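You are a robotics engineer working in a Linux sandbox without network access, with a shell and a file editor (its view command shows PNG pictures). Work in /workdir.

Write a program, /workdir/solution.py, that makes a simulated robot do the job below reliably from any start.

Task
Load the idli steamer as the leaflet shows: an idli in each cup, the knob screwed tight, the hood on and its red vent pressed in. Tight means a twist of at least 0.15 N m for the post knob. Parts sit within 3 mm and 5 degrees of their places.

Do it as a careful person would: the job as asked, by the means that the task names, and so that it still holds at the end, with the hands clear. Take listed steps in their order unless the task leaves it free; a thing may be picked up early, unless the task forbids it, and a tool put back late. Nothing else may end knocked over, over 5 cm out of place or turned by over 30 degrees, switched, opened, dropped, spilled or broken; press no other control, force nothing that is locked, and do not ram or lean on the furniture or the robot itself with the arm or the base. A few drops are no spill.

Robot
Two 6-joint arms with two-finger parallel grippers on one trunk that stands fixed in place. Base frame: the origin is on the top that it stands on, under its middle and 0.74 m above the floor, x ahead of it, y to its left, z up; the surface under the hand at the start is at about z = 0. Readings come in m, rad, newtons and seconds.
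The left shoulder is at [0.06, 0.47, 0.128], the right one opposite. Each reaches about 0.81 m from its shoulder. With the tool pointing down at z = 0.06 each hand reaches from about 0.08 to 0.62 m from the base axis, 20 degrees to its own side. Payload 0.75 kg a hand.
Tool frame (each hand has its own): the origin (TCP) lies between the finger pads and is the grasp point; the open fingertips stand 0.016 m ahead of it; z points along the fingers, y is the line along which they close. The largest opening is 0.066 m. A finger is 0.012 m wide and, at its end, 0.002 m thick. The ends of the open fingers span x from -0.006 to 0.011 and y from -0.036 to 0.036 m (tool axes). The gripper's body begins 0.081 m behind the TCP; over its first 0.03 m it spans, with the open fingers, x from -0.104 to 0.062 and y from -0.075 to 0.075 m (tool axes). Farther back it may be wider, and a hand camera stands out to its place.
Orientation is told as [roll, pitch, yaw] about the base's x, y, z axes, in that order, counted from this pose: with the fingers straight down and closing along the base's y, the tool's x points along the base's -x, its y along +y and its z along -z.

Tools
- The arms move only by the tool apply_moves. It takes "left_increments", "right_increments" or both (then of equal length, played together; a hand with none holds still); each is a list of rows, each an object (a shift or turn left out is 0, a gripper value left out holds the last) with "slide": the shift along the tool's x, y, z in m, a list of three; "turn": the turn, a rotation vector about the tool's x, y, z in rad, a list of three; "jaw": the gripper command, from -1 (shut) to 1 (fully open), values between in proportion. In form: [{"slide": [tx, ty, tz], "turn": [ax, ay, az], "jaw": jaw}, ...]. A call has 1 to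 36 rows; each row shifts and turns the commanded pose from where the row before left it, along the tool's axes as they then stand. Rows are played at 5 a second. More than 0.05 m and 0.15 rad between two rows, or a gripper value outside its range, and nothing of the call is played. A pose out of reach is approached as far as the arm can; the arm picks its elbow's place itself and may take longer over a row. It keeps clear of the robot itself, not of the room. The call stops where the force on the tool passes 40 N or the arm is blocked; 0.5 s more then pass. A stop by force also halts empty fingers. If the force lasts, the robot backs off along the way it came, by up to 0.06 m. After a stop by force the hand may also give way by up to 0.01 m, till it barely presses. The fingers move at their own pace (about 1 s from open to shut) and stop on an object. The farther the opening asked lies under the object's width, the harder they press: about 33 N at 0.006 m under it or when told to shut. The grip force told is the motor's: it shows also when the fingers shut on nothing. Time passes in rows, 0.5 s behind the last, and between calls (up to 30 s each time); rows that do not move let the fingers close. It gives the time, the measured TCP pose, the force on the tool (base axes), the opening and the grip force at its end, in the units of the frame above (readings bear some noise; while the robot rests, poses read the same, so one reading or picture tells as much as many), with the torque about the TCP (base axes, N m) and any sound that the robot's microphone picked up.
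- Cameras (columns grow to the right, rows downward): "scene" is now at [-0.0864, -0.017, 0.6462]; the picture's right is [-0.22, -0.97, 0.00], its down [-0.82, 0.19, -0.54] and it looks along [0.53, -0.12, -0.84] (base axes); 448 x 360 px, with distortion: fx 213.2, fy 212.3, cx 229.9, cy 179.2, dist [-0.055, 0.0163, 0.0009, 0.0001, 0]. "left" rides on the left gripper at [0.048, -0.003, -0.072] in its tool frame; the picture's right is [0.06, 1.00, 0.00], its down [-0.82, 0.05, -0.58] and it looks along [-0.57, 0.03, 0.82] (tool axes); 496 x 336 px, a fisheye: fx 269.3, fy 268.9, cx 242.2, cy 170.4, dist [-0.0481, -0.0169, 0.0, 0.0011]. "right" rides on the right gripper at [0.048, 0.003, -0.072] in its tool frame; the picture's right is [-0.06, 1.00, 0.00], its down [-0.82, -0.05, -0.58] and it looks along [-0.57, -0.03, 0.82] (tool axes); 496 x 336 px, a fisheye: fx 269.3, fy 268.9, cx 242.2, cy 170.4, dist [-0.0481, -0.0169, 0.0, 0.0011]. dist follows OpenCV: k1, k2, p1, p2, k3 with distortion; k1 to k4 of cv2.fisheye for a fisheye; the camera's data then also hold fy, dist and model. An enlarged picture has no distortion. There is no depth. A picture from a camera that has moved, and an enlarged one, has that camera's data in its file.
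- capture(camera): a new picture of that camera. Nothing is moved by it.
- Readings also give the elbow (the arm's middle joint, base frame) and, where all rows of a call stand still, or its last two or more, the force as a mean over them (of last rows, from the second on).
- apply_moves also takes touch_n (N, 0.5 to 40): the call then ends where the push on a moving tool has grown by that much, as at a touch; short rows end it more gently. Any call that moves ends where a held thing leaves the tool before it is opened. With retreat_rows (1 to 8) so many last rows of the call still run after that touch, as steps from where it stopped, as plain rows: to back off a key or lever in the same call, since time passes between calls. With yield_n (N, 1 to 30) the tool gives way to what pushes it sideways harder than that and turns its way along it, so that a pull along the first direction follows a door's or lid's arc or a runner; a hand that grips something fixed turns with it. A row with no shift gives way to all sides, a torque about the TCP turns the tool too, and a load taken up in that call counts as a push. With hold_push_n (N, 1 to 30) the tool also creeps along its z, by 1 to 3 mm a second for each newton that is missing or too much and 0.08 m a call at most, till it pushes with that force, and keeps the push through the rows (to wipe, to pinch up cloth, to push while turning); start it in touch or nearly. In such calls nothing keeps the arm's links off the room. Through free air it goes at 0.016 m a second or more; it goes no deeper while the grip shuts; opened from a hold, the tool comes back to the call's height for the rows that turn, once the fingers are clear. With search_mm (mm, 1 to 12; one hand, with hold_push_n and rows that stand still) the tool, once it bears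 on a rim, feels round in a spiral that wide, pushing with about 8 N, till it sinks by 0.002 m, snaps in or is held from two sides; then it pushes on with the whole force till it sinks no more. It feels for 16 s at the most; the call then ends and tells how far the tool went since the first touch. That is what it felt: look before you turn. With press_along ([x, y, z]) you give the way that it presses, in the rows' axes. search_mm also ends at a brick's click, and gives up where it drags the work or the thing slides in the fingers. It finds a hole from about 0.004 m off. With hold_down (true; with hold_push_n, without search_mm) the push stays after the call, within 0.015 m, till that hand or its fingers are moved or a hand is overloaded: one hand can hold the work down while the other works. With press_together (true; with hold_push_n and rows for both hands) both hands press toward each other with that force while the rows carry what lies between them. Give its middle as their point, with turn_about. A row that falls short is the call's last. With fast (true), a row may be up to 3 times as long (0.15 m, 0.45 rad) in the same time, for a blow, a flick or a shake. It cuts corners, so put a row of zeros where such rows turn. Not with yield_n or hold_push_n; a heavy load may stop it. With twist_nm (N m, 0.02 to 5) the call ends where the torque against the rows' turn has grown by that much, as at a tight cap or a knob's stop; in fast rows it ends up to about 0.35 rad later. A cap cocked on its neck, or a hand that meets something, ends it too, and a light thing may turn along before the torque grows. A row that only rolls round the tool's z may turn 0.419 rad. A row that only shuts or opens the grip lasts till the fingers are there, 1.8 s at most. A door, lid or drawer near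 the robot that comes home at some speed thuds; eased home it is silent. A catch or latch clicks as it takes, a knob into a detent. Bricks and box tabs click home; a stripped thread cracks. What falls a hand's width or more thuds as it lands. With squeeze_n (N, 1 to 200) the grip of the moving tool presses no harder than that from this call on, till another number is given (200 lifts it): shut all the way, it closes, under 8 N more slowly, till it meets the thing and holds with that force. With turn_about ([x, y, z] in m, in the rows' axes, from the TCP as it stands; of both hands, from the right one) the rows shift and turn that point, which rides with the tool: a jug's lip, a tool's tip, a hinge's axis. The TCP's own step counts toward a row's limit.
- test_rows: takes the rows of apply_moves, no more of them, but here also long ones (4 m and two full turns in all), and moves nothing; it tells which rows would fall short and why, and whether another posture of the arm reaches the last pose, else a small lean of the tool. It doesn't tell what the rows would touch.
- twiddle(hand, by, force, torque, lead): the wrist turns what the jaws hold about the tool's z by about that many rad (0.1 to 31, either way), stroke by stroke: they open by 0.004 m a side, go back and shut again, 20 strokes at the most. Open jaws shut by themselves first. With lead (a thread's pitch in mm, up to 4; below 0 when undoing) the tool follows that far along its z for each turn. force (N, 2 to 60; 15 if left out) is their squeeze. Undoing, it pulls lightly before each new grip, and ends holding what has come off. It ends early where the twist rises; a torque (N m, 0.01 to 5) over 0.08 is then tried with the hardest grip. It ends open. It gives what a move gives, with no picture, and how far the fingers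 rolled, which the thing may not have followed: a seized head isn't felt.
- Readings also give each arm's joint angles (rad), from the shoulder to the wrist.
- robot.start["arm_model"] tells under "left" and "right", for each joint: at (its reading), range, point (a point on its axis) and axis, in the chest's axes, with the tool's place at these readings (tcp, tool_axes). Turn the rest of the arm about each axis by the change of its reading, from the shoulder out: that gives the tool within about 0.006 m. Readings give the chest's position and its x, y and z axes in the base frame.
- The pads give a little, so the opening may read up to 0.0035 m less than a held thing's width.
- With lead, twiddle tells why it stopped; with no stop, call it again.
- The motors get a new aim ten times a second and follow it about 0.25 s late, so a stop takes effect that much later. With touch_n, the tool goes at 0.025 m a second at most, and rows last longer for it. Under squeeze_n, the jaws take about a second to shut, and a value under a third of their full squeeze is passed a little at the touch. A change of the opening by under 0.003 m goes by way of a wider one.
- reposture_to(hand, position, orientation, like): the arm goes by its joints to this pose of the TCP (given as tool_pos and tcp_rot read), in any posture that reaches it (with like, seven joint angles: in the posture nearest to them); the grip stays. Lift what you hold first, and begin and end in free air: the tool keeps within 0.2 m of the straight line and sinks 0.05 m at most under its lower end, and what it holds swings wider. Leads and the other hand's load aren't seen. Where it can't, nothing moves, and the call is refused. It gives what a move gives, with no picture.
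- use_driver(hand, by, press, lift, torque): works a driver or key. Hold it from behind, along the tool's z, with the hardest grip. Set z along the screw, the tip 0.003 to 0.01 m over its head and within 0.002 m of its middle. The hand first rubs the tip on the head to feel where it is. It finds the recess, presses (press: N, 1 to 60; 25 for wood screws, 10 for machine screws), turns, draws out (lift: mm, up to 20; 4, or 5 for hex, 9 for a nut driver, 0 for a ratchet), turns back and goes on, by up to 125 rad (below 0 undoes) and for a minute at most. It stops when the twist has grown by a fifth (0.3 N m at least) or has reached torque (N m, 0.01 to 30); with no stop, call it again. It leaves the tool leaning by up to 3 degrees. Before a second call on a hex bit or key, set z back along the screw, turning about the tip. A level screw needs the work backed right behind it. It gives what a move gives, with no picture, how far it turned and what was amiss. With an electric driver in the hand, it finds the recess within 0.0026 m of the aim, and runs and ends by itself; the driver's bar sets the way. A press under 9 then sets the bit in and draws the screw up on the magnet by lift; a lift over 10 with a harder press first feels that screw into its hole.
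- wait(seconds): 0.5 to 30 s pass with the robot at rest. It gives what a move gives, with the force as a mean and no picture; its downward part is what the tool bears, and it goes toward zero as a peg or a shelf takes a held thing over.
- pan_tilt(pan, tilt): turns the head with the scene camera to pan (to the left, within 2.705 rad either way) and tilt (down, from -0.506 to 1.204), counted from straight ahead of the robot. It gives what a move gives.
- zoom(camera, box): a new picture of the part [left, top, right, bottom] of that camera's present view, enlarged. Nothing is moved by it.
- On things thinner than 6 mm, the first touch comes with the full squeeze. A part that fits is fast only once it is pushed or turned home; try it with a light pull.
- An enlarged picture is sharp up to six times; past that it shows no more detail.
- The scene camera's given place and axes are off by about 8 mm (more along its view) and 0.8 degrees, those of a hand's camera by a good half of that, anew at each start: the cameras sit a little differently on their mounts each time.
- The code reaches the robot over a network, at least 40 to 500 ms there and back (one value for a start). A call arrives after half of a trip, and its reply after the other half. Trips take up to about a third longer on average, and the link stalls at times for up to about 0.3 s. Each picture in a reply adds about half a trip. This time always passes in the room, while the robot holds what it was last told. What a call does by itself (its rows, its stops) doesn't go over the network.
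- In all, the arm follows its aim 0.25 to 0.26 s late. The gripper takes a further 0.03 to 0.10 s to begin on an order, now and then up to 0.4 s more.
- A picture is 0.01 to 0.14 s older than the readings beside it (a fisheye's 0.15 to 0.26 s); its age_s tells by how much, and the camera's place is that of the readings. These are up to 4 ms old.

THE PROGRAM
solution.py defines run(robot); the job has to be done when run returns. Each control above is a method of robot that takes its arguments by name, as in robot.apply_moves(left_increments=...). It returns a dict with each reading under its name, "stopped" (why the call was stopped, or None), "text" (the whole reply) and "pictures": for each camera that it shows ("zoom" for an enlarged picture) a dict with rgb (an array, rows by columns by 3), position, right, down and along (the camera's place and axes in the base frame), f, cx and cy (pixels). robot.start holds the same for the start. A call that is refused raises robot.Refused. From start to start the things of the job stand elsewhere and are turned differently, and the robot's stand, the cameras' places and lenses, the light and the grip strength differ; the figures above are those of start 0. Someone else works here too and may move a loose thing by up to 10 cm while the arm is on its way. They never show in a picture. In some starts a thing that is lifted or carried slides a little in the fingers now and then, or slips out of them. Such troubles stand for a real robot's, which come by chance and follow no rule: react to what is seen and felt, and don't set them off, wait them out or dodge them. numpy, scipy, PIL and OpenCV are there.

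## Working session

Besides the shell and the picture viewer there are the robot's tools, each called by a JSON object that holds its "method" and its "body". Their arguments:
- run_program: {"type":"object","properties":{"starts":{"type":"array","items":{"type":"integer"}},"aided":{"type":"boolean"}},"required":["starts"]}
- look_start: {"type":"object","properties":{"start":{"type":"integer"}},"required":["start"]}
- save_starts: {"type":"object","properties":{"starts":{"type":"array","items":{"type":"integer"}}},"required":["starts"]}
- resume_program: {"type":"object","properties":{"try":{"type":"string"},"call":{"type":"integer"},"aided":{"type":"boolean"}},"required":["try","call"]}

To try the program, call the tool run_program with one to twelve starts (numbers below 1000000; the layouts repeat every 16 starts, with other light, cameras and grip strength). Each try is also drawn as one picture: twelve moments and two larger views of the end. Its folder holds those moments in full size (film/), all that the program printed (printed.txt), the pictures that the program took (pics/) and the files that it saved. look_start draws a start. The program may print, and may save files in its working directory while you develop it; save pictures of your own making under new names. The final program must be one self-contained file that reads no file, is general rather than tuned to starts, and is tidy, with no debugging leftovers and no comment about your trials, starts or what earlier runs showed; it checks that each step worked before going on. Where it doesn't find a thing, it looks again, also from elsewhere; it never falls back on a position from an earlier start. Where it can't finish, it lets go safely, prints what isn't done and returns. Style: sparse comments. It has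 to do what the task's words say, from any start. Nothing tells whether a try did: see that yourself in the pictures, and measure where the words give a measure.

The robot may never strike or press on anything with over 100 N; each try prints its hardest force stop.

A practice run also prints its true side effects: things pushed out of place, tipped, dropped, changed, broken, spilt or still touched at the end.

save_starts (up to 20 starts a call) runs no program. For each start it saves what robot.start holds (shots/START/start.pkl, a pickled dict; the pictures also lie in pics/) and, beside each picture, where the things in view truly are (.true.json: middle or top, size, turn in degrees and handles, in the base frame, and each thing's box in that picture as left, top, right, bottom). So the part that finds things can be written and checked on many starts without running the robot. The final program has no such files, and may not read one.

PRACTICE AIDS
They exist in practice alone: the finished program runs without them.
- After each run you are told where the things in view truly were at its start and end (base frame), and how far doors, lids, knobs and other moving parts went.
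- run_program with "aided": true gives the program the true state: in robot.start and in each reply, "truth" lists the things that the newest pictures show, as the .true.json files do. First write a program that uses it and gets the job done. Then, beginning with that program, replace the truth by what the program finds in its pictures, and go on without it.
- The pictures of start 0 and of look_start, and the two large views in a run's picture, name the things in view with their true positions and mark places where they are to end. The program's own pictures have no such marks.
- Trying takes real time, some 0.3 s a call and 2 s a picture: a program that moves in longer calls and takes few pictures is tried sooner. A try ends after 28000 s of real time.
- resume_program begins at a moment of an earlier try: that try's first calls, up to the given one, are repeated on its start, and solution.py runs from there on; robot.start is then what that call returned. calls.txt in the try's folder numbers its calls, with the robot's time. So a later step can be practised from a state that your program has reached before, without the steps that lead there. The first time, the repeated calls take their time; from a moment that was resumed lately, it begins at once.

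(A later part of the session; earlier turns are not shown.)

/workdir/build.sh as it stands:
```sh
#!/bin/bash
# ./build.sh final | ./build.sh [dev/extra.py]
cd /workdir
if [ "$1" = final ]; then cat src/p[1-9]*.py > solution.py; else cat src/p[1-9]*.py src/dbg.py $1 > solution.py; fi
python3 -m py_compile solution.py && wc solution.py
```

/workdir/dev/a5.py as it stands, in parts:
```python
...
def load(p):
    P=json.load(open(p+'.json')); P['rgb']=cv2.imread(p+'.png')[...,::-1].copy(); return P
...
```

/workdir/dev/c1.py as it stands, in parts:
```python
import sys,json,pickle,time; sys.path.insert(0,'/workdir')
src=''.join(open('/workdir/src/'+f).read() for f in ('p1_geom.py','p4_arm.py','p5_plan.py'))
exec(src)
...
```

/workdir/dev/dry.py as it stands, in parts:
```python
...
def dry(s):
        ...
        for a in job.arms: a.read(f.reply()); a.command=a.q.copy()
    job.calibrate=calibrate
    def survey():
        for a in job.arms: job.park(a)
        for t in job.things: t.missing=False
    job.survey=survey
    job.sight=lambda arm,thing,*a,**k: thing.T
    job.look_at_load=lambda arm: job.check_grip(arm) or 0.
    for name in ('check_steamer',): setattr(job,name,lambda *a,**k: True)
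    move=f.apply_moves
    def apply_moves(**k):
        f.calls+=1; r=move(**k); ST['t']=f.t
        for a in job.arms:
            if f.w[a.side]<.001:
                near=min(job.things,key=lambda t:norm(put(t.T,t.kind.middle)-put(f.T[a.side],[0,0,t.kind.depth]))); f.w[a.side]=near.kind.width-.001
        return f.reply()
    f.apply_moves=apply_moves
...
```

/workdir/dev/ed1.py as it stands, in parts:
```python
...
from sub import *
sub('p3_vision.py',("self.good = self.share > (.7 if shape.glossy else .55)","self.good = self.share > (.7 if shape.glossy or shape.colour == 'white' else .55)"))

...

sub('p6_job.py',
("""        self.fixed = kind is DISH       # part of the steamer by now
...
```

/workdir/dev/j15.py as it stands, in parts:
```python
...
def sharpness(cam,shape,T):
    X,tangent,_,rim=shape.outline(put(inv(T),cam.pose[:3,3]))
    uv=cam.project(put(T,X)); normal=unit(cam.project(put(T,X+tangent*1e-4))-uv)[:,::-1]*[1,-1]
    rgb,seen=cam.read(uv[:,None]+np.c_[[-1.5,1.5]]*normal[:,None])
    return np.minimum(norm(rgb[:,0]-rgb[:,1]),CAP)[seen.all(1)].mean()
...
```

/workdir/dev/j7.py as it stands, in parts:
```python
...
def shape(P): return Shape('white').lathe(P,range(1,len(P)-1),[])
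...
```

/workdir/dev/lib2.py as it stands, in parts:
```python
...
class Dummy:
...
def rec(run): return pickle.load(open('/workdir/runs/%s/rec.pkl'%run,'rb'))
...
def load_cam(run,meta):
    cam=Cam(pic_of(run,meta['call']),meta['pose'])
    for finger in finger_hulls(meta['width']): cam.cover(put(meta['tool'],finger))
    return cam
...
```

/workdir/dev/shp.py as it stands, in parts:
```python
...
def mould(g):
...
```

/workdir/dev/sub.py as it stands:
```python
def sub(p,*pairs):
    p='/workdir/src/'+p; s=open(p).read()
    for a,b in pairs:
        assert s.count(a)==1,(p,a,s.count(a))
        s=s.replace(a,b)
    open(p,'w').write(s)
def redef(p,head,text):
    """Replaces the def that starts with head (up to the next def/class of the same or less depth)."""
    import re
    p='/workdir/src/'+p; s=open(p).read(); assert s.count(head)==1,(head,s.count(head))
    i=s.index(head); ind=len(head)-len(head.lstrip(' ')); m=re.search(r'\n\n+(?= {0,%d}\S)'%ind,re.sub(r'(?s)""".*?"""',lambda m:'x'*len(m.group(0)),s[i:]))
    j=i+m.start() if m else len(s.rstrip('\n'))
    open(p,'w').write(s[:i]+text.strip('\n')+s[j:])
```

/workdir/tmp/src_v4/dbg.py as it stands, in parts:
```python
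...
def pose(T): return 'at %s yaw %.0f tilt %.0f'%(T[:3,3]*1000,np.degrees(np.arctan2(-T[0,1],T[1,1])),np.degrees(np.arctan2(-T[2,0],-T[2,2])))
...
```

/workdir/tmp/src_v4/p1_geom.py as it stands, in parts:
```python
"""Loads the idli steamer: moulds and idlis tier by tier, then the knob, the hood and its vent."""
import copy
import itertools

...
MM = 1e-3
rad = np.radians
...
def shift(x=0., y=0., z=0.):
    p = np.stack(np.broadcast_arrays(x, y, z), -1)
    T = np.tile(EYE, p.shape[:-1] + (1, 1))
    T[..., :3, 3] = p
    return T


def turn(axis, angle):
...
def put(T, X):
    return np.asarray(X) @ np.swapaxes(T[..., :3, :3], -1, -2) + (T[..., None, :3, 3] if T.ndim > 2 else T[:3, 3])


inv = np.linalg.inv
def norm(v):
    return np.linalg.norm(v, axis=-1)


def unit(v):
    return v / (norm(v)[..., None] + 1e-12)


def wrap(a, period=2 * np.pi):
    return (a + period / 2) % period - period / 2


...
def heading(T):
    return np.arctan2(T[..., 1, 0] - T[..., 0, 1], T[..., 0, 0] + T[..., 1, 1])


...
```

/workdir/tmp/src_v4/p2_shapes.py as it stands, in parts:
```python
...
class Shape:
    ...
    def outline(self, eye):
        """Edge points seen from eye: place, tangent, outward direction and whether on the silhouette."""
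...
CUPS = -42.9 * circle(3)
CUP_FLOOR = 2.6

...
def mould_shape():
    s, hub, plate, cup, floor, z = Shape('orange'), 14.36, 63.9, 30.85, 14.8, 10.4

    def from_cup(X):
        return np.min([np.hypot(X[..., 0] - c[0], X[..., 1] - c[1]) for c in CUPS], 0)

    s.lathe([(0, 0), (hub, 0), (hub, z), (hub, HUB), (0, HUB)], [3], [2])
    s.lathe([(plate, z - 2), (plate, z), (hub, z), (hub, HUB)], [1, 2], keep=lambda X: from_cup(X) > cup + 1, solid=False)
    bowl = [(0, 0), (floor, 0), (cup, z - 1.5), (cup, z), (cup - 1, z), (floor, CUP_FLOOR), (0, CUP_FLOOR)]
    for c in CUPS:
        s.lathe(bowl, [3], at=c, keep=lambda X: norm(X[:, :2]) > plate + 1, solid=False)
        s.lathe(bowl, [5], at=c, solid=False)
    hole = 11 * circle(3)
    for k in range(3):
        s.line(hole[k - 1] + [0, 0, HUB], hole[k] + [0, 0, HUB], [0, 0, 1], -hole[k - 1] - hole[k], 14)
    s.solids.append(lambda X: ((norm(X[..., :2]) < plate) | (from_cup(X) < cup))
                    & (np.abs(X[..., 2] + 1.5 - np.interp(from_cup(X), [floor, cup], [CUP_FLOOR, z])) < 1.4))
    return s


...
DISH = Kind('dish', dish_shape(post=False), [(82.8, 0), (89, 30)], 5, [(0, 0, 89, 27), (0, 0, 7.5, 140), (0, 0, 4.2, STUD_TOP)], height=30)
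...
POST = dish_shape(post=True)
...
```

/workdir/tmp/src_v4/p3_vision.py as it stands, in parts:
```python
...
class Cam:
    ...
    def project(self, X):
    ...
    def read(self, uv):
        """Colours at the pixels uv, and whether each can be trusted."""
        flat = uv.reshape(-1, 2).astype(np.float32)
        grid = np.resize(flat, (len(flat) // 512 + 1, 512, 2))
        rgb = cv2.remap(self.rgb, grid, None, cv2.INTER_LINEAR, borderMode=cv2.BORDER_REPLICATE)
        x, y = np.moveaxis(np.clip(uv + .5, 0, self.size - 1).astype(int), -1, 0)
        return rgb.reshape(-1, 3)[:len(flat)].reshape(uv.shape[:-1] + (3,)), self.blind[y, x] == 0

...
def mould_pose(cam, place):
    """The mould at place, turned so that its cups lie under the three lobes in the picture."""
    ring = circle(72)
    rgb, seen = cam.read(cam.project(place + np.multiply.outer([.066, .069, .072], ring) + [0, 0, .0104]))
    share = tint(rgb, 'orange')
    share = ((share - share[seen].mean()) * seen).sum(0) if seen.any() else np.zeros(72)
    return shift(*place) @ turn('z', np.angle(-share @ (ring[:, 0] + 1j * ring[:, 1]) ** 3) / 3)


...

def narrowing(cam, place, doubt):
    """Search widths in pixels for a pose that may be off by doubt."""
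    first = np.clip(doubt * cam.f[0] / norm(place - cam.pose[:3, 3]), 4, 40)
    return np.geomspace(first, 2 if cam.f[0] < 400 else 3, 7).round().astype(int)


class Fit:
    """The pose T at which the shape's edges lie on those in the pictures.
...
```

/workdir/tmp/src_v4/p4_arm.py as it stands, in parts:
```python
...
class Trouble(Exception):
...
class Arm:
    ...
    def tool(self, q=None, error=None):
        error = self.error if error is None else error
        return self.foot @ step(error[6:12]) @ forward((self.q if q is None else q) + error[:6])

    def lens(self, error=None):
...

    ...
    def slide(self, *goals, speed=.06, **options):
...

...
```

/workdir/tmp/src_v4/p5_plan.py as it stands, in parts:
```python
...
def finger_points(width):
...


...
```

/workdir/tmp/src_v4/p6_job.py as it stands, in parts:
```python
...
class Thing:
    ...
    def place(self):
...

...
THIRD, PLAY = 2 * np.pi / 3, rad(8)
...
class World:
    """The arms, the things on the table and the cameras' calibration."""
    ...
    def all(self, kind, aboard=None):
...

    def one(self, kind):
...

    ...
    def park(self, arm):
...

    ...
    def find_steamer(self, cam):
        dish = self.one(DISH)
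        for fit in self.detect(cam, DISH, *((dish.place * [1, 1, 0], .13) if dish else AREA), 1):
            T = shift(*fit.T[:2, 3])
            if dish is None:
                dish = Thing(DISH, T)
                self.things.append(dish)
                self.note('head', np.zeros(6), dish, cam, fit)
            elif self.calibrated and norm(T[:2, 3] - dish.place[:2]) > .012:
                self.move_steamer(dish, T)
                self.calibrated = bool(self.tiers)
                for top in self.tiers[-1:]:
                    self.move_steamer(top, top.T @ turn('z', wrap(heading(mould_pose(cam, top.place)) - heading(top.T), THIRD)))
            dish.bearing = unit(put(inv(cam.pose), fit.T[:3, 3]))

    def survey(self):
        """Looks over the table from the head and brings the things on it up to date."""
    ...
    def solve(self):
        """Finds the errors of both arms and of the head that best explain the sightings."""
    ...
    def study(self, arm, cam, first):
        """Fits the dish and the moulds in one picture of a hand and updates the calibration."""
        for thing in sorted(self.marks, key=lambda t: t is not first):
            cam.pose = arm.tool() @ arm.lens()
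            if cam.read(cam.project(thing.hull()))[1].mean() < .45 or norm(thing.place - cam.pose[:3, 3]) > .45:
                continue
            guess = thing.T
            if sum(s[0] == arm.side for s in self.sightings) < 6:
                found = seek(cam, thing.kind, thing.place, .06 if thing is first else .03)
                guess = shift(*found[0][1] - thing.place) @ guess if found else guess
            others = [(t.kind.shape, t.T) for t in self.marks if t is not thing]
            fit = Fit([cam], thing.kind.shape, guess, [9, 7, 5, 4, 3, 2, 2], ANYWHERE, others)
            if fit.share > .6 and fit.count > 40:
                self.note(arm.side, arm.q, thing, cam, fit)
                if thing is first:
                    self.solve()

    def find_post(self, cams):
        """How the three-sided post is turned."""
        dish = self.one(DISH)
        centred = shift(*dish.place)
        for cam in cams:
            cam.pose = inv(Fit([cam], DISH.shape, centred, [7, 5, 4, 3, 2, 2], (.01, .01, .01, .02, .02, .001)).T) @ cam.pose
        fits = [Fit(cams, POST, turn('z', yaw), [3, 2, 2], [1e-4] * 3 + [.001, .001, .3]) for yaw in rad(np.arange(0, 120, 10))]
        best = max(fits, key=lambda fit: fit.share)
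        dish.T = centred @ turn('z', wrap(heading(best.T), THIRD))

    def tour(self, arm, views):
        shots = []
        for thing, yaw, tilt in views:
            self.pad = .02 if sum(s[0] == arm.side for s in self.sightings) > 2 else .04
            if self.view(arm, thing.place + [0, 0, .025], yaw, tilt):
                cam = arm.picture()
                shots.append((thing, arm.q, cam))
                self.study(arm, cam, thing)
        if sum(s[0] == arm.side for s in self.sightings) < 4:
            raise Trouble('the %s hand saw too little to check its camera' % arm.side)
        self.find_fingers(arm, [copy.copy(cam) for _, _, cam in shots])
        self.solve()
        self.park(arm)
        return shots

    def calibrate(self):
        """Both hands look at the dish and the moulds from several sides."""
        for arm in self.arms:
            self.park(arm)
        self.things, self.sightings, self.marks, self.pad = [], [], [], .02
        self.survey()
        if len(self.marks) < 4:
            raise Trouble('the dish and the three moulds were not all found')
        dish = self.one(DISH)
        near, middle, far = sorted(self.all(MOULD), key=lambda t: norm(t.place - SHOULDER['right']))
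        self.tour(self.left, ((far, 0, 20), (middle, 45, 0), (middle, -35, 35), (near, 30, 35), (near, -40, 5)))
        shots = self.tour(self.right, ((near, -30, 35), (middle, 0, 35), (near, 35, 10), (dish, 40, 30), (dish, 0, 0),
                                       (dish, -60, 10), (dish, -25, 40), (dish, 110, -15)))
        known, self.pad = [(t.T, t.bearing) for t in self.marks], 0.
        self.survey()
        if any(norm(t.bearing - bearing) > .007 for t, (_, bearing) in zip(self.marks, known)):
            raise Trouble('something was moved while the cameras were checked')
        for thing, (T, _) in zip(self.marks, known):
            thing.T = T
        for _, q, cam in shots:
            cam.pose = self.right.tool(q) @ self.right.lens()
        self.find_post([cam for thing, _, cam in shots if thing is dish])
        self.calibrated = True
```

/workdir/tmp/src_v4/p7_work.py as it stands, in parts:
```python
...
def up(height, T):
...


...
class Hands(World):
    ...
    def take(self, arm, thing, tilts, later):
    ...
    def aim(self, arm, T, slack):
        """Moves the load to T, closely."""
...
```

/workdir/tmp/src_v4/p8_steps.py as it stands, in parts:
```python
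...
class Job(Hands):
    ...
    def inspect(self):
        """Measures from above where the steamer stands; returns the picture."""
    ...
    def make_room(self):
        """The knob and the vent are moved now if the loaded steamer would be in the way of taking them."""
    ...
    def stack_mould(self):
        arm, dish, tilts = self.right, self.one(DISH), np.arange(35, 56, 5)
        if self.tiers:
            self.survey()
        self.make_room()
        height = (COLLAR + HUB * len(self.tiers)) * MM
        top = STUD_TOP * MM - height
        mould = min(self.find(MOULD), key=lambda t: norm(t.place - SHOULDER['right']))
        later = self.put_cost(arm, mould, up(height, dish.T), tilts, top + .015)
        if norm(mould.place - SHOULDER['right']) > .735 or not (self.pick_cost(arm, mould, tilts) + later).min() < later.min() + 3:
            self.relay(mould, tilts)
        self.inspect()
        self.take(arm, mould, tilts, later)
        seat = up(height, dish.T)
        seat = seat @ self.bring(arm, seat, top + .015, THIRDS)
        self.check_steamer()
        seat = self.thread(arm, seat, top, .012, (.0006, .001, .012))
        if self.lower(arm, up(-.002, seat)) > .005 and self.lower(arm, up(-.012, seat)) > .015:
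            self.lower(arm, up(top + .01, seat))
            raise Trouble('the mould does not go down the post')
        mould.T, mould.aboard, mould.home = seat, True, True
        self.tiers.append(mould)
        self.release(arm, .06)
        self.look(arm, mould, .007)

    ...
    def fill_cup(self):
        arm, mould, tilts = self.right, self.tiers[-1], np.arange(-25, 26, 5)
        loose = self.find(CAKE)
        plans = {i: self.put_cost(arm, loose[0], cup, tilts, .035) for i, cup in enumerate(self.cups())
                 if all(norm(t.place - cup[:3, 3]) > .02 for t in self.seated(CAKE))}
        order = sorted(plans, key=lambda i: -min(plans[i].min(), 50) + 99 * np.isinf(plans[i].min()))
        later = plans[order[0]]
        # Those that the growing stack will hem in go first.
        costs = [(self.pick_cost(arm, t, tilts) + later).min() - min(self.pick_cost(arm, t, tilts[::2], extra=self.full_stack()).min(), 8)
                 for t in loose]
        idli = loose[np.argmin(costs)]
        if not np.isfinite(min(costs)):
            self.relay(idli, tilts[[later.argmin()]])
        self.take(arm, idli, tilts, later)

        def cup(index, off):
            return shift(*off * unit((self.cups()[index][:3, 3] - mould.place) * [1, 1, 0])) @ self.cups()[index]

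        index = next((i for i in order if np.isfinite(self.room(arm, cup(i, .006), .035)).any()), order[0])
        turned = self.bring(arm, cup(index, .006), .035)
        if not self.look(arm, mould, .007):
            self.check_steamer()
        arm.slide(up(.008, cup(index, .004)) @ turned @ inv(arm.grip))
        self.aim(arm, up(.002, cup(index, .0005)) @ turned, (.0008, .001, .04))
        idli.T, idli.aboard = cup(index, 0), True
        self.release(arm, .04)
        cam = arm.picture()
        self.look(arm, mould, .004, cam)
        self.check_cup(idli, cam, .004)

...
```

View /workdir/tmp/v.png

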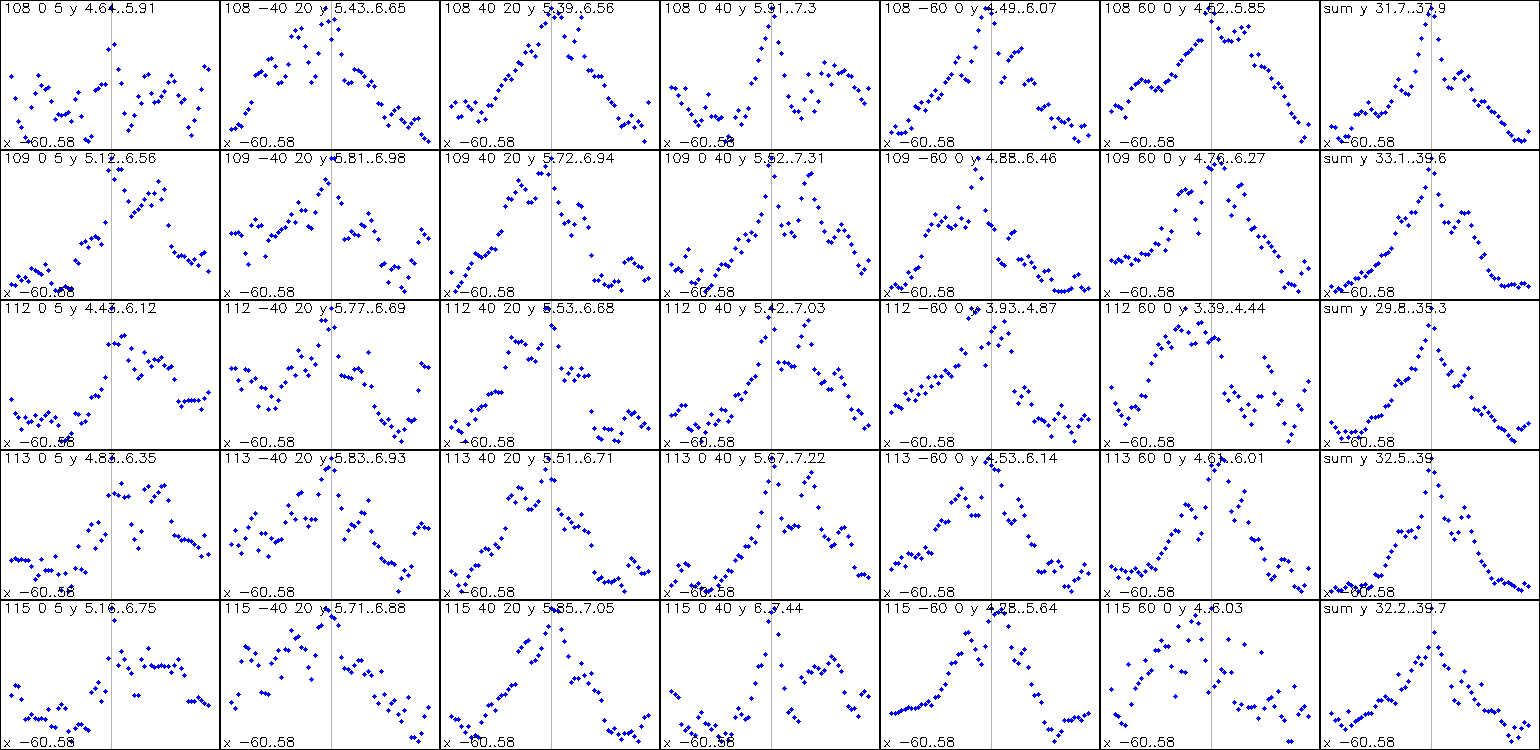

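```bash
cd /workdir && cat dev/sub.py && cat > dev/e40.py <<'EOF'
exec(open('/workdir/dev/sub.py').read())
redef('p6_job.py','find_post','''    def find_post(self):
        """Finds how the three-sided post is turned, from close views of its top."""
        arm, dish, neck = self.right, self.one(DISH), shift(0, 0, .135)
        yaws, scores, prior = rad(np.arange(0, 120, 2)), [], [.003] * 5 + [.001]
        for yaw, tilt in ((0, 5), (-40, 20), (0, 40), (40, 20), (-20, 35), (20, 35)):
            if len(scores) < 4 and self.view(arm, dish.place + neck[:3, 3], yaw, tilt, .13):
                cam = arm.picture(put(shift(*dish.place) @ neck, .025 * np.vstack([np.eye(3), -np.eye(3)])))
                rough = Fit([cam], POST, shift(*dish.place), [30, 20, 12, 8], prior, pivot=neck).T
                fits = [Fit([cam], POST, rough @ turn('z', a - heading(rough)), [12, 6, 3], prior, pivot=neck) for a in yaws]
                if max(fit.share for fit in fits) > .6:
                    scores.append([sharpness(cam, POST, fit.T) for fit in fits])
        if len(scores) < 2:
            raise Trouble('the post was not seen well enough')
        score = np.sum(scores, 0)
        near = score.argmax() + np.arange(-2, 3)
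        weight = score.take(near, mode='wrap') - score.take(near, mode='wrap').min()
        dish.T = shift(*dish.place) @ turn('z', wrap(np.average(near, weights=weight) * yaws[1], THIRD))
''')
sub('p6_job.py','''        for _, q, cam in shots:
            cam.pose = self.right.tool(q) @ self.right.lens()
        self.find_post([cam for thing, _, cam in shots if thing is dish])
''','''        self.find_post()
''')
sub('p6_job.py','''        shots = self.tour(self.right, ((near, -30, 35), (middle, 0, 35), (near, 35, 10), (dish, 40, 30), (dish, 0, 0),
                                       (dish, -60, 10), (dish, -25, 40), (dish, 110, -15)))''','''        self.tour(self.right, ((near, -30, 35), (middle, 0, 35), (near, 35, 10), (dish, 40, 30), (dish, 0, 0),
                               (dish, -60, 10), (dish, -25, 40), (dish, 110, -15)))''')
sub('p6_job.py','''                cam = arm.picture()
                shots.append((thing, arm.q, cam))
                self.study(arm, cam, thing)''','''                cams.append(arm.picture())
                self.study(arm, cams[-1], thing)''')
sub('p6_job.py','        shots = []\n','        cams = []\n')
sub('p6_job.py','''[copy.copy(cam) for _, _, cam in shots])
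        self.solve()
        self.park(arm)
        return shots
''','''cams)
        self.solve()
        self.park(arm)
''')
sub('p1_geom.py','import copy\n','')
sub('p3_vision.py','''def narrowing(cam, place, doubt):''','''def sharpness(cam, shape, T):
    """How much the picture changes across the shape's edges."""
    X, tangent, _, _ = shape.outline(put(inv(T), cam.pose[:3, 3]))
    uv = cam.project(put(T, X))
    normal = unit(cam.project(put(T, X + tangent * 1e-4)) - uv)[:, ::-1] * [1, -1]
    rgb, seen = cam.read(uv[:, None] + np.c_[[-1.5, 1.5]] * normal[:, None])
    return np.minimum(norm(rgb[:, 0] - rgb[:, 1]), 8) @ seen.all(1) / max(seen.all(1).sum(), 1)


def narrowing(cam, place, doubt):''')
sub('p8_steps.py','''        arm.slide(up(.008, cup(index, .004)) @ turned @ inv(arm.grip))
        self.aim(arm, up(.002, cup(index, .0005)) @ turned, (.0008, .001, .04))
''','''        tips = put(cup(index, 0) @ turned @ inv(arm.grip), np.vstack(finger_points(arm.width)))[:, 2].min()
        height = max(.002, mould.place[2] + CUP_RIM * MM + .002 - tips)
        arm.slide(up(height + .006, cup(index, .004)) @ turned @ inv(arm.grip))
        self.aim(arm, up(height, cup(index, .0005)) @ turned, (.0008, .001, .04))
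''')
sub('p2_shapes.py','CUP_FLOOR = 2.6','CUP_FLOOR, CUP_RIM = 2.6, 10.4')
sub('p2_shapes.py','30.85, 14.8, 10.4','30.85, 14.8, CUP_RIM')
sub('p3_vision.py','[0, 0, .0104]','[0, 0, CUP_RIM * MM]')
EOF
python3 dev/e40.py && grep -n "copy\." src/p*.py; ./build.sh
cat > dev/j16.py <<'EOF'
exec(open('/workdir/dev/lib2.py').read())
for s in (108,109,112,113,115):
  for spin in (0,35,75):
    run='019_start%d'%s; out,D,M,tr=pickle.load(open('/workdir/runs/%s/post.pkl'%run,'rb')); R=rec(run)
    ty=[t for t in R['truth'][0][1]+R['truth'][3][1] if t['name']=='steamer dish'][0]['yaw']+90
    views={(y,t):m for y,t,m in out}; W=shift(*D[:3,3])@turn('z',rad(spin))@shift(*-D[:3,3])
    job=World.__new__(World); job.things=[Thing(DISH,D)]; job.right=Dummy()
    def view(arm,p,y,t,n): job.now=views.get((y,t)); return job.now is not None
    def picture(P):
        cam=load_cam(run,job.now); cam.pose=W@cam.pose; return cam
    job.view=view; job.right.picture=picture; t0=time.time(); job.find_post()
    print(s,spin,'err %.1f'%wrap(np.degrees(heading(job.things[0].T))-ty-spin,120),'%.0f s'%(time.time()-t0))
EOF
python3 dev/j16.py
```

```text
def sub(p,*pairs):
    p='/workdir/src/'+p; s=open(p).read()
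    for a,b in pairs:
        assert s.count(a)==1,(p,a,s.count(a))
        s=s.replace(a,b)
    open(p,'w').write(s)
def redef(p,head,text):
    """Replaces the def that starts with head (up to the next def/class of the same or less depth)."""
    import re
    p='/workdir/src/'+p; s=open(p).read(); assert s.count(head)==1,(head,s.count(head))
    i=s.index(head); ind=len(head)-len(head.lstrip(' ')); m=re.search(r'\n\n+(?= {0,%d}\S)'%ind,re.sub(r'(?s)""".*?"""',lambda m:'x'*len(m.group(0)),s[i:]))
    j=i+m.start() if m else len(s.rstrip('\n'))
    open(p,'w').write(s[:i]+text.strip('\n')+s[j:])
 1847 11615 94548 solution.pyTraceback (most recent call last):
  File "/workdir/dev/e40.py", line 2, in <module>
    redef('p6_job.py','find_post','''    def find_post(self):
    ~~~~~^^^^^^^^^^^^^^^^^^^^^^^^^^^^^^^^^^^^^^^^^^^^^^^^^^^^
            """Finds how the three-sided post is turned, from close views of its top."""
            ^^^^^^^^^^^^^^^^^^^^^^^^^^^^^^^^^^^^^^^^^^^^^^^^^^^^^^^^^^^^^^^^^^^^^^^^^^^^
    ...<14 lines>...
            dish.T = shift(*dish.place) @ turn('z', wrap(np.average(near, weights=weight) * yaws[1], THIRD))
            ^^^^^^^^^^^^^^^^^^^^^^^^^^^^^^^^^^^^^^^^^^^^^^^^^^^^^^^^^^^^^^^^^^^^^^^^^^^^^^^^^^^^^^^^^^^^^^^^
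    ''')
    ^^^^
  File "<string>", line 10, in redef
AssertionError: ('find_post', 2)
Traceback (most recent call last):
  File "/workdir/dev/j16.py", line 11, in <module>
    job.view=view; job.right.picture=picture; t0=time.time(); job.find_post()
                                                              ~~~~~~~~~~~~~^^
TypeError: World.find_post() missing 1 required positional argument: 'cams'
```

```bash
cd /workdir && cat > dev/slid.py <<'EOF'
"""slid.py run...: slides of loads in the fingers, by kind."""
import re,sys,collections
n=collections.Counter(); big=collections.defaultdict(list)
for run in sys.argv[1:]:
    kind=None; first=False
    for l in open('/workdir/runs/%s/dbg.txt'%run):
        m=re.search(r'> take (\w+) (\w+)',l)
        if m: kind=m[2]; first=True; n[kind]+=1
        m=re.search(r'look_at_load slid ([\d.]+)',l)
        if m:
            if float(m[1])>(4 if first else 2): big[kind].append('%s@%s:%s%s'%(run[-3:],l.split()[0],m[1],'F'*first))
            first=False
        if 'held thing left' in l and '##' in l: big[kind].append('%s@%s:OUT'%(run[-3:],l.split()[0]))
for k in n: print(k,n[k],' '.join(big[k]))
EOF
python3 dev/slid.py $(ls runs | grep "^018_\|^015_")
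```

```text
mould 64 104@518.9:5.3 110@419.3:4.9 112@394.4:2.8 113@131.6:5.8 114@116.0:4.1 114@258.3:10.9 115@142.9:3.8
idli 154 100@149.9:3.5 100@191.9:4.1 100@220.8:4.3 100@223.1:4.0 100@254.8:3.9 100@258.2:4.1 100@262.5:3.6 100@381.7:6.1F 100@388.6:3.1 101@341.4:3.9 101@678.8:4.6F 102@192.4:3.8 103@150.3:OUT 104@188.8:3.7 104@279.3:4.3F 104@285.5:2.1 105@191.8:7.2 105@196.1:2.5 105@261.8:3.0 106@402.6:2.4 106@453.9:7.3F 106@455.1:OUT 106@583.5:OUT 107@155.3:3.6 107@195.5:OUT 107@227.8:3.1 107@264.4:5.1 107@266.9:4.7 107@347.7:3.1 108@454.8:2.8 109@375.1:3.6 110@511.7:5.0F 110@516.3:2.8 110@521.3:4.2 110@550.0:3.6 112@457.5:OUT 113@372.5:4.0 114@343.0:4.4F 115@586.1:OUT 115@621.0:3.4
knob 18 100@614.0:5.0F 100@617.6:4.5
hood 19 101@1063.5:6.8 115@1141.5:4.4
vent 26 
```

```bash
cd /workdir && python3 - <<'EOF'
s=open('dev/e40.py').read()
s=s.replace("exec(open('/workdir/dev/sub.py').read())\n","exec(open('/workdir/dev/sub.py').read())\n_sub=sub\nsub=lambda p,a,b:_sub(p,(a,b))\n").replace("'find_post','''","'    def find_post(','''")
open('dev/e40.py','w').write(s)
EOF
cat >> dev/sub.py <<'EOF'
def rep(p,a,b): return _sub0(p,(a,b))
_sub0=sub
EOF
python3 dev/e40.py && grep -n "copy\." src/p*.py; ./build.sh && python3 dev/j16.py
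```

```text
 1861 11753 95680 solution.py
108 0 err -0.1 8 s
108 35 err -0.7 8 s
108 75 err 0.2 8 s
109 0 err -0.3 8 s
109 35 err -0.0 8 s
109 75 err 0.0 8 s
112 0 err -0.1 8 s
112 35 err -0.6 9 s
112 75 err -0.6 9 s
113 0 err -0.5 9 s
113 35 err 0.1 9 s
113 75 err 0.3 8 s
115 0 err 0.8 8 s
115 35 err 0.9 8 s
115 75 err 0.9 9 s
```

```bash
cd /workdir && cat > dev/e41.py <<'EOF'
exec(open('/workdir/dev/sub.py').read())
rep('p6_job.py','''        self.find_post()
        self.calibrated = True''','''        self.calibrated = True''')
rep('p6_job.py','''                self.calibrated = bool(self.tiers)
''','')
rep('p8_steps.py','''        if self.tiers:
            self.survey()
        self.make_room()
        height =''','''        if self.tiers:
            self.survey()
        else:
            self.inspect()
            self.find_post()
        self.make_room()
        height =''')
EOF
python3 dev/e41.py && sed -i "s/for name in ('check_steamer',)/for name in ('check_steamer','find_post')/" dev/dry.py && ./build.sh && OMP_NUM_THREADS=1 python3 dev/dry.py a 4
```

```text
 1862 11752 95674 solution.py
4 ok robot 450 s, 209 calls, cpu 11 s
```

{"method": "run_program", "body": {"starts": [116,117,118,119,120,121,122,123], "aided": true}}

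```text
start 116: the program ran to its end; ended at 24 s after 17 calls; force stops 0; side effects: none; picture: runs/020_start116/film.png
truly, at the start (base frame, m): steamer dish middle [0.375, -0.11, 0.079], turned -90.0 degrees; idli mould middle [0.279, 0.06, 0.021], turned -90.0 degrees; idli middle [0.058, -0.322, 0.011], turned -55.0 degrees; idli middle [0.258, -0.412, 0.015], turned -57.0 degrees; idli middle [0.153, -0.352, 0.011], turned -173.0 degrees; idli mould middle [0.3, 0.217, 0.021], turned -55.0 degrees; idli middle [0.51, -0.208, 0.011], turned -8.0 degrees; idli middle [0.287, -0.277, 0.015], turned 163.0 degrees; idli middle [0.394, -0.276, 0.015], turned 161.0 degrees; idli mould middle [0.465, 0.227, 0.021], turned -110.0 degrees; idli middle [0.519, -0.429, 0.011], turned 66.0 degrees; idli middle [0.52, -0.297, 0.011], turned 71.0 degrees; idli middle [0.419, -0.461, 0.015], turned 2.0 degrees; steamer hood middle [0.51, 0.05, 0.088], turned -90.0 degrees; post knob middle [0.144, -0.24, 0.011], turned 142.0 degrees; steam vent middle [0.529, -0.145, 0.012], turned -178.0 degrees
truly, at the end (base frame, m): steamer dish middle [0.375, -0.11, 0.079], turned -90.0 degrees; idli mould middle [0.279, 0.06, 0.021], turned -90.0 degrees; idli middle [0.058, -0.322, 0.011], turned -55.0 degrees; idli middle [0.258, -0.412, 0.015], turned -57.0 degrees; idli middle [0.153, -0.352, 0.011], turned -173.0 degrees; idli mould middle [0.3, 0.217, 0.021], turned -55.0 degrees; idli middle [0.51, -0.208, 0.011], turned -8.0 degrees; idli middle [0.287, -0.277, 0.015], turned 163.0 degrees; idli middle [0.394, -0.276, 0.015], turned 161.0 degrees; idli mould middle [0.465, 0.227, 0.021], turned -110.0 degrees; idli middle [0.519, -0.429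, 0.011], turned 66.0 degrees; idli middle [0.52, -0.297, 0.011], turned 71.0 degrees; idli middle [0.419, -0.461, 0.015], turned 2.0 degrees; steamer hood middle [0.51, 0.05, 0.088], turned -90.0 degrees; post knob middle [0.144, -0.24, 0.011], turned 142.0 degrees; steam vent middle [0.529, -0.145, 0.012], turned -178.0 degrees
calibrate: no clear way for the left arm
calibrate: no clear way for the left arm
calibrate: no clear way for the left arm
calibrate: no clear way for the left arm
calibrate: no clear way for the left arm
calibrate: no clear way for the left arm
calibrate: no clear way for the left arm
<lambda>: no clear way for the left arm
Not done: calibrate, stack mould, fill cup, fill cup, fill cup, check tier, stack mould, fill cup, fill cup, fill cup, check tier, stack mould, fill cup, fill cup, fill cup, check tier, set knob, screw knob, put hood, press vent

start 117: the program ran to its end; ended at 23 s after 16 calls; force stops 0; side effects: none; picture: runs/020_start117/film.png
truly, at the start (base frame, m): steamer dish middle [0.375, -0.16, 0.079], turned -90.0 degrees; idli mould middle [0.279, 0.01, 0.021], turned -90.0 degrees; idli middle [0.245, -0.327, 0.015], turned -89.0 degrees; idli middle [0.219, -0.496, 0.016], turned -56.0 degrees; idli middle [0.1, -0.174, 0.011], turned -145.0 degrees; idli mould middle [0.3, 0.167, 0.021], turned -55.0 degrees; idli middle [0.398, -0.335, 0.015], turned -149.0 degrees; idli middle [0.167, -0.293, 0.013], turned -114.0 degrees; idli middle [0.316, -0.453, 0.015], turned -84.0 degrees; idli mould middle [0.467, 0.193, 0.021], turned -97.0 degrees; idli middle [0.509, -0.406, 0.011], turned 97.0 degrees; idli middle [0.409, -0.472, 0.015], turned -101.0 degrees; idli middle [0.511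, -0.535, 0.011], turned -57.0 degrees; steamer hood middle [0.51, 0.0, 0.088], turned -90.0 degrees; post knob middle [0.23, -0.152, 0.011], turned -37.0 degrees; steam vent middle [0.522, -0.194, 0.012], turned -12.0 degrees
truly, at the end (base frame, m): steamer dish middle [0.375, -0.16, 0.079], turned -90.0 degrees; idli mould middle [0.279, 0.01, 0.021], turned -90.0 degrees; idli middle [0.245, -0.327, 0.015], turned -89.0 degrees; idli middle [0.219, -0.496, 0.016], turned -56.0 degrees; idli middle [0.1, -0.174, 0.011], turned -145.0 degrees; idli mould middle [0.3, 0.167, 0.021], turned -55.0 degrees; idli middle [0.398, -0.335, 0.015], turned -149.0 degrees; idli middle [0.167, -0.293, 0.013], turned -114.0 degrees; idli middle [0.316, -0.453, 0.015], turned -84.0 degrees; idli mould middle [0.467, 0.193, 0.021], turned -97.0 degrees; idli middle [0.509, -0.406, 0.011], turned 97.0 degrees; idli middle [0.409, -0.472, 0.015], turned -101.0 degrees; idli middle [0.511, -0.535, 0.011], turned -57.0 degrees; steamer hood middle [0.51, 0.0, 0.088], turned -90.0 degrees; post knob middle [0.23, -0.152, 0.011], turned -37.0 degrees; steam vent middle [0.522, -0.194, 0.012], turned -12.0 degrees
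calibrate: no clear way for the left arm
calibrate: no clear way for the left arm
calibrate: no clear way for the left arm
calibrate: no clear way for the left arm
calibrate: no clear way for the left arm
calibrate: no clear way for the left arm
calibrate: no clear way for the left arm
<lambda>: no clear way for the left arm
Not done: calibrate, stack mould, fill cup, fill cup, fill cup, check tier, stack mould, fill cup, fill cup, fill cup, check tier, stack mould, fill cup, fill cup, fill cup, check tier, set knob, screw knob, put hood, press vent

start 118: the program ran to its end; ended at 1027 s after 558 calls; force stops 0; side effects: none; picture: runs/020_start118/film.png
truly, at the start (base frame, m): steamer dish middle [0.325, -0.11, 0.079], turned -90.0 degrees; idli mould middle [0.229, 0.06, 0.021], turned -90.0 degrees; idli middle [0.308, -0.277, 0.015], turned 50.0 degrees; idli middle [0.084, -0.164, 0.011], turned 148.0 degrees; idli middle [0.014, -0.262, 0.011], turned -161.0 degrees; idli mould middle [0.25, 0.217, 0.021], turned -55.0 degrees; idli middle [0.459, -0.258, 0.011], turned 5.0 degrees; idli middle [0.29, -0.365, 0.015], turned -90.0 degrees; idli middle [0.393, -0.442, 0.015], turned -118.0 degrees; idli mould middle [0.42, 0.244, 0.021], turned -102.0 degrees; idli middle [0.445, -0.35, 0.013], turned -29.0 degrees; idli middle [0.135, -0.305, 0.013], turned 71.0 degrees; idli middle [0.472, -0.108, 0.011], turned 14.0 degrees; steamer hood middle [0.46, 0.05, 0.088], turned -90.0 degrees; post knob middle [0.076, -0.071, 0.011], turned -108.0 degrees; steam vent middle [0.155, -0.077, 0.012], turned -151.0 degrees
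truly, at the end (base frame, m): steamer dish middle [0.32, -0.12, 0.079], turned -91.0 degrees; idli mould middle [0.314, -0.119, 0.041], turned -91.0 degrees; idli middle [0.277, -0.119, 0.076], turned 93.0 degrees; idli middle [0.276, -0.117, 0.118], turned -140.0 degrees; idli mould middle [0.314, -0.12, 0.083], turned -92.0 degrees; idli middle [0.341, -0.157, 0.034], turned 45.0 degrees; idli middle [0.34, -0.158, 0.118], turned -18.0 degrees; idli middle [0.339, -0.158, 0.076], turned -52.0 degrees; idli mould middle [0.323, -0.114, 0.125], turned 148.0 degrees; idli middle [0.276, -0.119, 0.034], turned -1.0 degrees; idli middle [0.342, -0.083, 0.118], turned -102.0 degrees; steamer hood middle [0.319, -0.12, 0.11], turned -90.0 degrees; post knob middle [0.32, -0.12, 0.157], turned -67.0 degrees; steam vent middle [0.319, -0.12, 0.2], turned -159.0 degrees; filter lid middle [0.255, 0.395, 0.014], turned -90.0 degrees; steel platter middle [0.29, -0.365, 0.006], turned -90.0 degrees

start 119: the program ran to its end; ended at 593 s after 400 calls; force stops 0; side effects: none; picture: runs/020_start119/film.png
truly, at the start (base frame, m): steamer dish middle [0.325, -0.11, 0.079], turned -90.0 degrees; idli mould middle [0.229, 0.06, 0.021], turned -90.0 degrees; idli middle [0.325, -0.452, 0.015], turned 159.0 degrees; idli middle [0.182, -0.068, 0.011], turned -178.0 degrees; idli middle [0.012, -0.227, 0.011], turned -124.0 degrees; idli mould middle [0.25, 0.217, 0.021], turned -55.0 degrees; idli middle [0.467, -0.32, 0.011], turned -25.0 degrees; idli middle [0.29, -0.365, 0.015], turned -90.0 degrees; idli middle [0.194, -0.426, 0.015], turned 74.0 degrees; idli mould middle [0.415, 0.227, 0.021], turned -110.0 degrees; idli middle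 [0.101, -0.181, 0.011], turned 64.0 degrees; idli middle [0.446, -0.416, 0.013], turned -23.0 degrees; idli middle [0.298, -0.283, 0.015], turned -170.0 degrees; steamer hood middle [0.46, 0.05, 0.088], turned -90.0 degrees; post knob middle [0.083, -0.078, 0.011], turned -36.0 degrees; steam vent middle [0.336, 0.06, 0.012], turned 33.0 degrees
truly, at the end (base frame, m): steamer dish middle [0.326, -0.109, 0.079], turned -89.0 degrees; idli mould middle [0.32, -0.11, 0.041], turned -90.0 degrees; idli middle [0.283, -0.11, 0.076], turned -170.0 degrees; idli middle [0.347, -0.072, 0.034], turned 5.0 degrees; idli middle [0.348, -0.147, 0.076], turned 124.0 degrees; idli mould middle [0.32, -0.11, 0.083], turned -90.0 degrees; idli middle [0.348, -0.146, 0.034], turned 17.0 degrees; idli middle [0.348, -0.147, 0.117], turned -12.0 degrees; idli middle [0.282, -0.11, 0.118], turned 42.0 degrees; idli mould middle [0.329, -0.104, 0.126], turned 150.0 degrees; idli middle [0.347, -0.073, 0.076], turned 71.0 degrees; idli middle [0.446, -0.416, 0.013], turned -23.0 degrees; idli middle [0.282, -0.11, 0.034], turned -79.0 degrees; steamer hood middle [0.46, 0.05, 0.088], turned -90.0 degrees; post knob middle [0.083, -0.078, 0.011], turned -36.0 degrees; steam vent middle [0.336, 0.06, 0.012], turned 33.0 degrees
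fill cup: the idli is not where it was
fill cup: the idli is not where it was
fill cup: no room to grasp the idli
fill cup: no room to grasp the idli
fill cup: no room to grasp the idli
fill cup: no room to grasp the idli
fill cup: no room to grasp the idli
fill cup: no room to grasp the idli
fill cup: no room to grasp the idli
Not done: fill cup, check tier, set knob, screw knob, put hood, press vent

start 120: the program ran to its end; ended at 1187 s after 568 calls; force stops 0; side effects: none; picture: runs/020_start120/film.png
truly, at the start (base frame, m): steamer dish middle [0.375, -0.16, 0.079], turned -90.0 degrees; idli mould middle [0.279, 0.01, 0.021], turned -90.0 degrees; idli middle [0.262, -0.337, 0.015], turned -90.0 degrees; idli middle [0.24, -0.471, 0.015], turned -99.0 degrees; idli middle [0.516, -0.367, 0.011], turned 180.0 degrees; idli mould middle [0.232, 0.167, 0.021], turned -35.0 degrees; idli middle [0.336, -0.511, 0.015], turned 167.0 degrees; idli middle [0.51, -0.514, 0.011], turned 81.0 degrees; idli middle [0.421, -0.338, 0.015], turned -178.0 degrees; idli mould middle [0.465, 0.223, 0.021], turned -91.0 degrees; idli middle [0.514, -0.171, 0.011], turned -82.0 degrees; idli middle [0.155, -0.238, 0.011], turned 98.0 degrees; idli middle [0.516, -0.267, 0.011], turned 28.0 degrees; steamer hood middle [0.51, 0.0, 0.088], turned -90.0 degrees; post knob middle [0.225, -0.126, 0.011], turned 1.0 degrees; steam vent middle [0.158, -0.378, 0.012], turned -115.0 degrees
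truly, at the end (base frame, m): steamer dish middle [0.368, -0.168, 0.079], turned -92.0 degrees; idli mould middle [0.362, -0.168, 0.041], turned -93.0 degrees; idli middle [0.387, -0.208, 0.034], turned -135.0 degrees; idli middle [0.393, -0.13, 0.118], turned 151.0 degrees; idli middle [0.389, -0.206, 0.118], turned -140.0 degrees; idli mould middle [0.362, -0.168, 0.083], turned -93.0 degrees; idli middle [0.325, -0.164, 0.118], turned -154.0 degrees; idli middle [0.389, -0.207, 0.076], turned 145.0 degrees; idli middle [0.326, -0.166, 0.076], turned -158.0 degrees; idli mould middle [0.372, -0.162, 0.125], turned 147.0 degrees; idli middle [0.326, -0.166, 0.034], turned -63.0 degrees; steamer hood middle [0.368, -0.168, 0.11], turned -92.0 degrees; post knob middle [0.368, -0.168, 0.157], turned -4.0 degrees; steam vent middle [0.368, -0.168, 0.2], turned 99.0 degrees; steel platter middle [0.34, -0.415, 0.006], turned -90.0 degrees; filter lid middle [0.305, 0.345, 0.014], turned -90.0 degrees

start 121: the program ran to its end; ended at 1105 s after 565 calls; force stops 0; side effects: none; picture: runs/020_start121/film.png
truly, at the start (base frame, m): steamer dish middle [0.325, -0.11, 0.079], turned -90.0 degrees; idli mould middle [0.229, 0.06, 0.021], turned -90.0 degrees; idli middle [0.393, -0.265, 0.016], turned -46.0 degrees; idli middle [0.29, -0.25, 0.015], turned -24.0 degrees; idli middle [0.199, -0.436, 0.015], turned 62.0 degrees; idli mould middle [0.25, 0.217, 0.021], turned -55.0 degrees; idli middle [0.092, -0.306, 0.011], turned 13.0 degrees; idli middle [0.289, -0.348, 0.015], turned -91.0 degrees; idli middle [0.107, -0.152, 0.011], turned 106.0 degrees; idli mould middle [0.415, 0.227, 0.021], turned -110.0 degrees; idli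 middle [0.317, -0.417, 0.015], turned -85.0 degrees; idli middle [0.367, -0.349, 0.015], turned -91.0 degrees; idli middle [0.472, -0.43, 0.011], turned 48.0 degrees; steamer hood middle [0.46, 0.05, 0.088], turned -90.0 degrees; post knob middle [0.076, 0.025, 0.011], turned -163.0 degrees; steam vent middle [0.465, -0.225, 0.012], turned -29.0 degrees
truly, at the end (base frame, m): steamer dish middle [0.32, -0.119, 0.079], turned -92.0 degrees; idli mould middle [0.314, -0.119, 0.041], turned -92.0 degrees; idli middle [0.276, -0.118, 0.034], turned -50.0 degrees; idli middle [0.345, -0.083, 0.076], turned 18.0 degrees; idli middle [0.344, -0.083, 0.118], turned -59.0 degrees; idli mould middle [0.323, -0.125, 0.083], turned 28.0 degrees; idli middle [0.277, -0.118, 0.076], turned 58.0 degrees; idli middle [0.34, -0.158, 0.118], turned 15.0 degrees; idli middle [0.341, -0.158, 0.076], turned 93.0 degrees; idli mould middle [0.324, -0.114, 0.125], turned 147.0 degrees; idli middle [0.278, -0.116, 0.118], turned -72.0 degrees; idli middle [0.342, -0.082, 0.034], turned 79.0 degrees; idli middle [0.341, -0.158, 0.034], turned 82.0 degrees; steamer hood middle [0.32, -0.12, 0.11], turned -95.0 degrees; post knob middle [0.32, -0.119, 0.157], turned -128.0 degrees; steam vent middle [0.32, -0.12, 0.2], turned -17.0 degrees

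start 122: the program ran to its end; ended at 1230 s after 584 calls; force stops 0; side effects: none; picture: runs/020_start122/film.png
truly, at the start (base frame, m): steamer dish middle [0.375, -0.16, 0.079], turned -90.0 degrees; idli mould middle [0.193, -0.029, 0.021], turned -85.0 degrees; idli middle [0.246, -0.363, 0.015], turned -89.0 degrees; idli middle [0.248, -0.441, 0.015], turned -89.0 degrees; idli middle [0.24, -0.529, 0.015], turned -4.0 degrees; idli mould middle [0.254, 0.178, 0.021], turned -78.0 degrees; idli middle [0.515, -0.293, 0.011], turned -67.0 degrees; idli middle [0.326, -0.44, 0.015], turned -89.0 degrees; idli middle [0.508, -0.389, 0.011], turned 111.0 degrees; idli mould middle [0.439, 0.167, 0.021], turned -95.0 degrees; idli middle [0.155, -0.179, 0.011], turned -164.0 degrees; idli middle [0.335, -0.523, 0.015], turned -148.0 degrees; idli middle [0.511, -0.514, 0.011], turned -47.0 degrees; steamer hood middle [0.51, 0.0, 0.088], turned -90.0 degrees; post knob middle [0.52, -0.157, 0.011], turned -175.0 degrees; steam vent middle [0.019, -0.296, 0.012], turned 154.0 degrees
truly, at the end (base frame, m): steamer dish middle [0.368, -0.17, 0.079], turned -92.0 degrees; idli mould middle [0.362, -0.169, 0.041], turned -93.0 degrees; idli middle [0.325, -0.166, 0.118], turned -125.0 degrees; idli middle [0.392, -0.133, 0.118], turned 155.0 degrees; idli middle [0.388, -0.208, 0.034], turned 0.0 degrees; idli mould middle [0.362, -0.169, 0.083], turned -93.0 degrees; idli middle [0.387, -0.208, 0.118], turned -115.0 degrees; idli middle [0.324, -0.167, 0.034], turned 149.0 degrees; idli mould middle [0.371, -0.165, 0.125], turned 147.0 degrees; idli middle [0.388, -0.208, 0.076], turned 119.0 degrees; idli middle [0.324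, -0.168, 0.076], turned -3.0 degrees; steamer hood middle [0.368, -0.17, 0.11], turned -93.0 degrees; post knob middle [0.368, -0.17, 0.157], turned -99.0 degrees; steam vent middle [0.368, -0.17, 0.2], turned -158.0 degrees; steel platter middle [0.326, -0.44, 0.006], turned -89.0 degrees; filter lid middle [0.305, 0.345, 0.014], turned -90.0 degrees
fill cup: the idli has slid too far in the fingers

start 123: the program ran to its end; ended at 987 s after 592 calls; force stops 0; side effects: none; picture: runs/020_start123/film.png
truly, at the start (base frame, m): steamer dish middle [0.325, -0.11, 0.079], turned -90.0 degrees; idli mould middle [0.229, 0.06, 0.021], turned -90.0 degrees; idli middle [0.186, -0.261, 0.016], turned 13.0 degrees; idli middle [0.084, -0.07, 0.011], turned -174.0 degrees; idli middle [0.005, -0.291, 0.011], turned -5.0 degrees; idli mould middle [0.25, 0.217, 0.021], turned -55.0 degrees; idli middle [0.456, -0.487, 0.011], turned 38.0 degrees; idli middle [0.208, -0.341, 0.015], turned 95.0 degrees; idli middle [0.1, -0.324, 0.011], turned -4.0 degrees; idli mould middle [0.423, 0.237, 0.021], turned -82.0 degrees; idli middle [0.286, -0.363, 0.015], turned 116.0 degrees; idli middle [0.469, -0.261, 0.011], turned -154.0 degrees; idli middle [0.271, -0.45, 0.015], turned -3.0 degrees; steamer hood middle [0.46, 0.05, 0.088], turned -90.0 degrees; post knob middle [0.164, -0.048, 0.011], turned 5.0 degrees; steam vent middle [0.093, -0.233, 0.012], turned 23.0 degrees
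truly, at the end (base frame, m): steamer dish middle [0.322, -0.114, 0.079], turned -92.0 degrees; idli mould middle [0.316, -0.114, 0.041], turned -92.0 degrees; idli middle [0.341, -0.152, 0.034], turned -51.0 degrees; idli middle [0.279, -0.113, 0.034], turned 148.0 degrees; idli middle [0.341, -0.152, 0.118], turned -135.0 degrees; idli mould middle [0.316, -0.114, 0.083], turned -92.0 degrees; idli middle [0.341, -0.153, 0.076], turned 168.0 degrees; idli middle [0.346, -0.076, 0.118], turned -56.0 degrees; idli middle [0.279, -0.111, 0.118], turned -98.0 degrees; idli mould middle [0.317, -0.113, 0.125], turned -93.0 degrees; idli middle [0.344, -0.077, 0.076], turned 177.0 degrees; idli middle [0.344, -0.077, 0.034], turned 14.0 degrees; idli middle [0.277, -0.113, 0.076], turned 116.0 degrees; steamer hood middle [0.322, -0.115, 0.11], turned -89.0 degrees; post knob middle [0.322, -0.114, 0.157], turned -33.0 degrees; steam vent middle [0.322, -0.115, 0.2], turned 120.0 degrees
```

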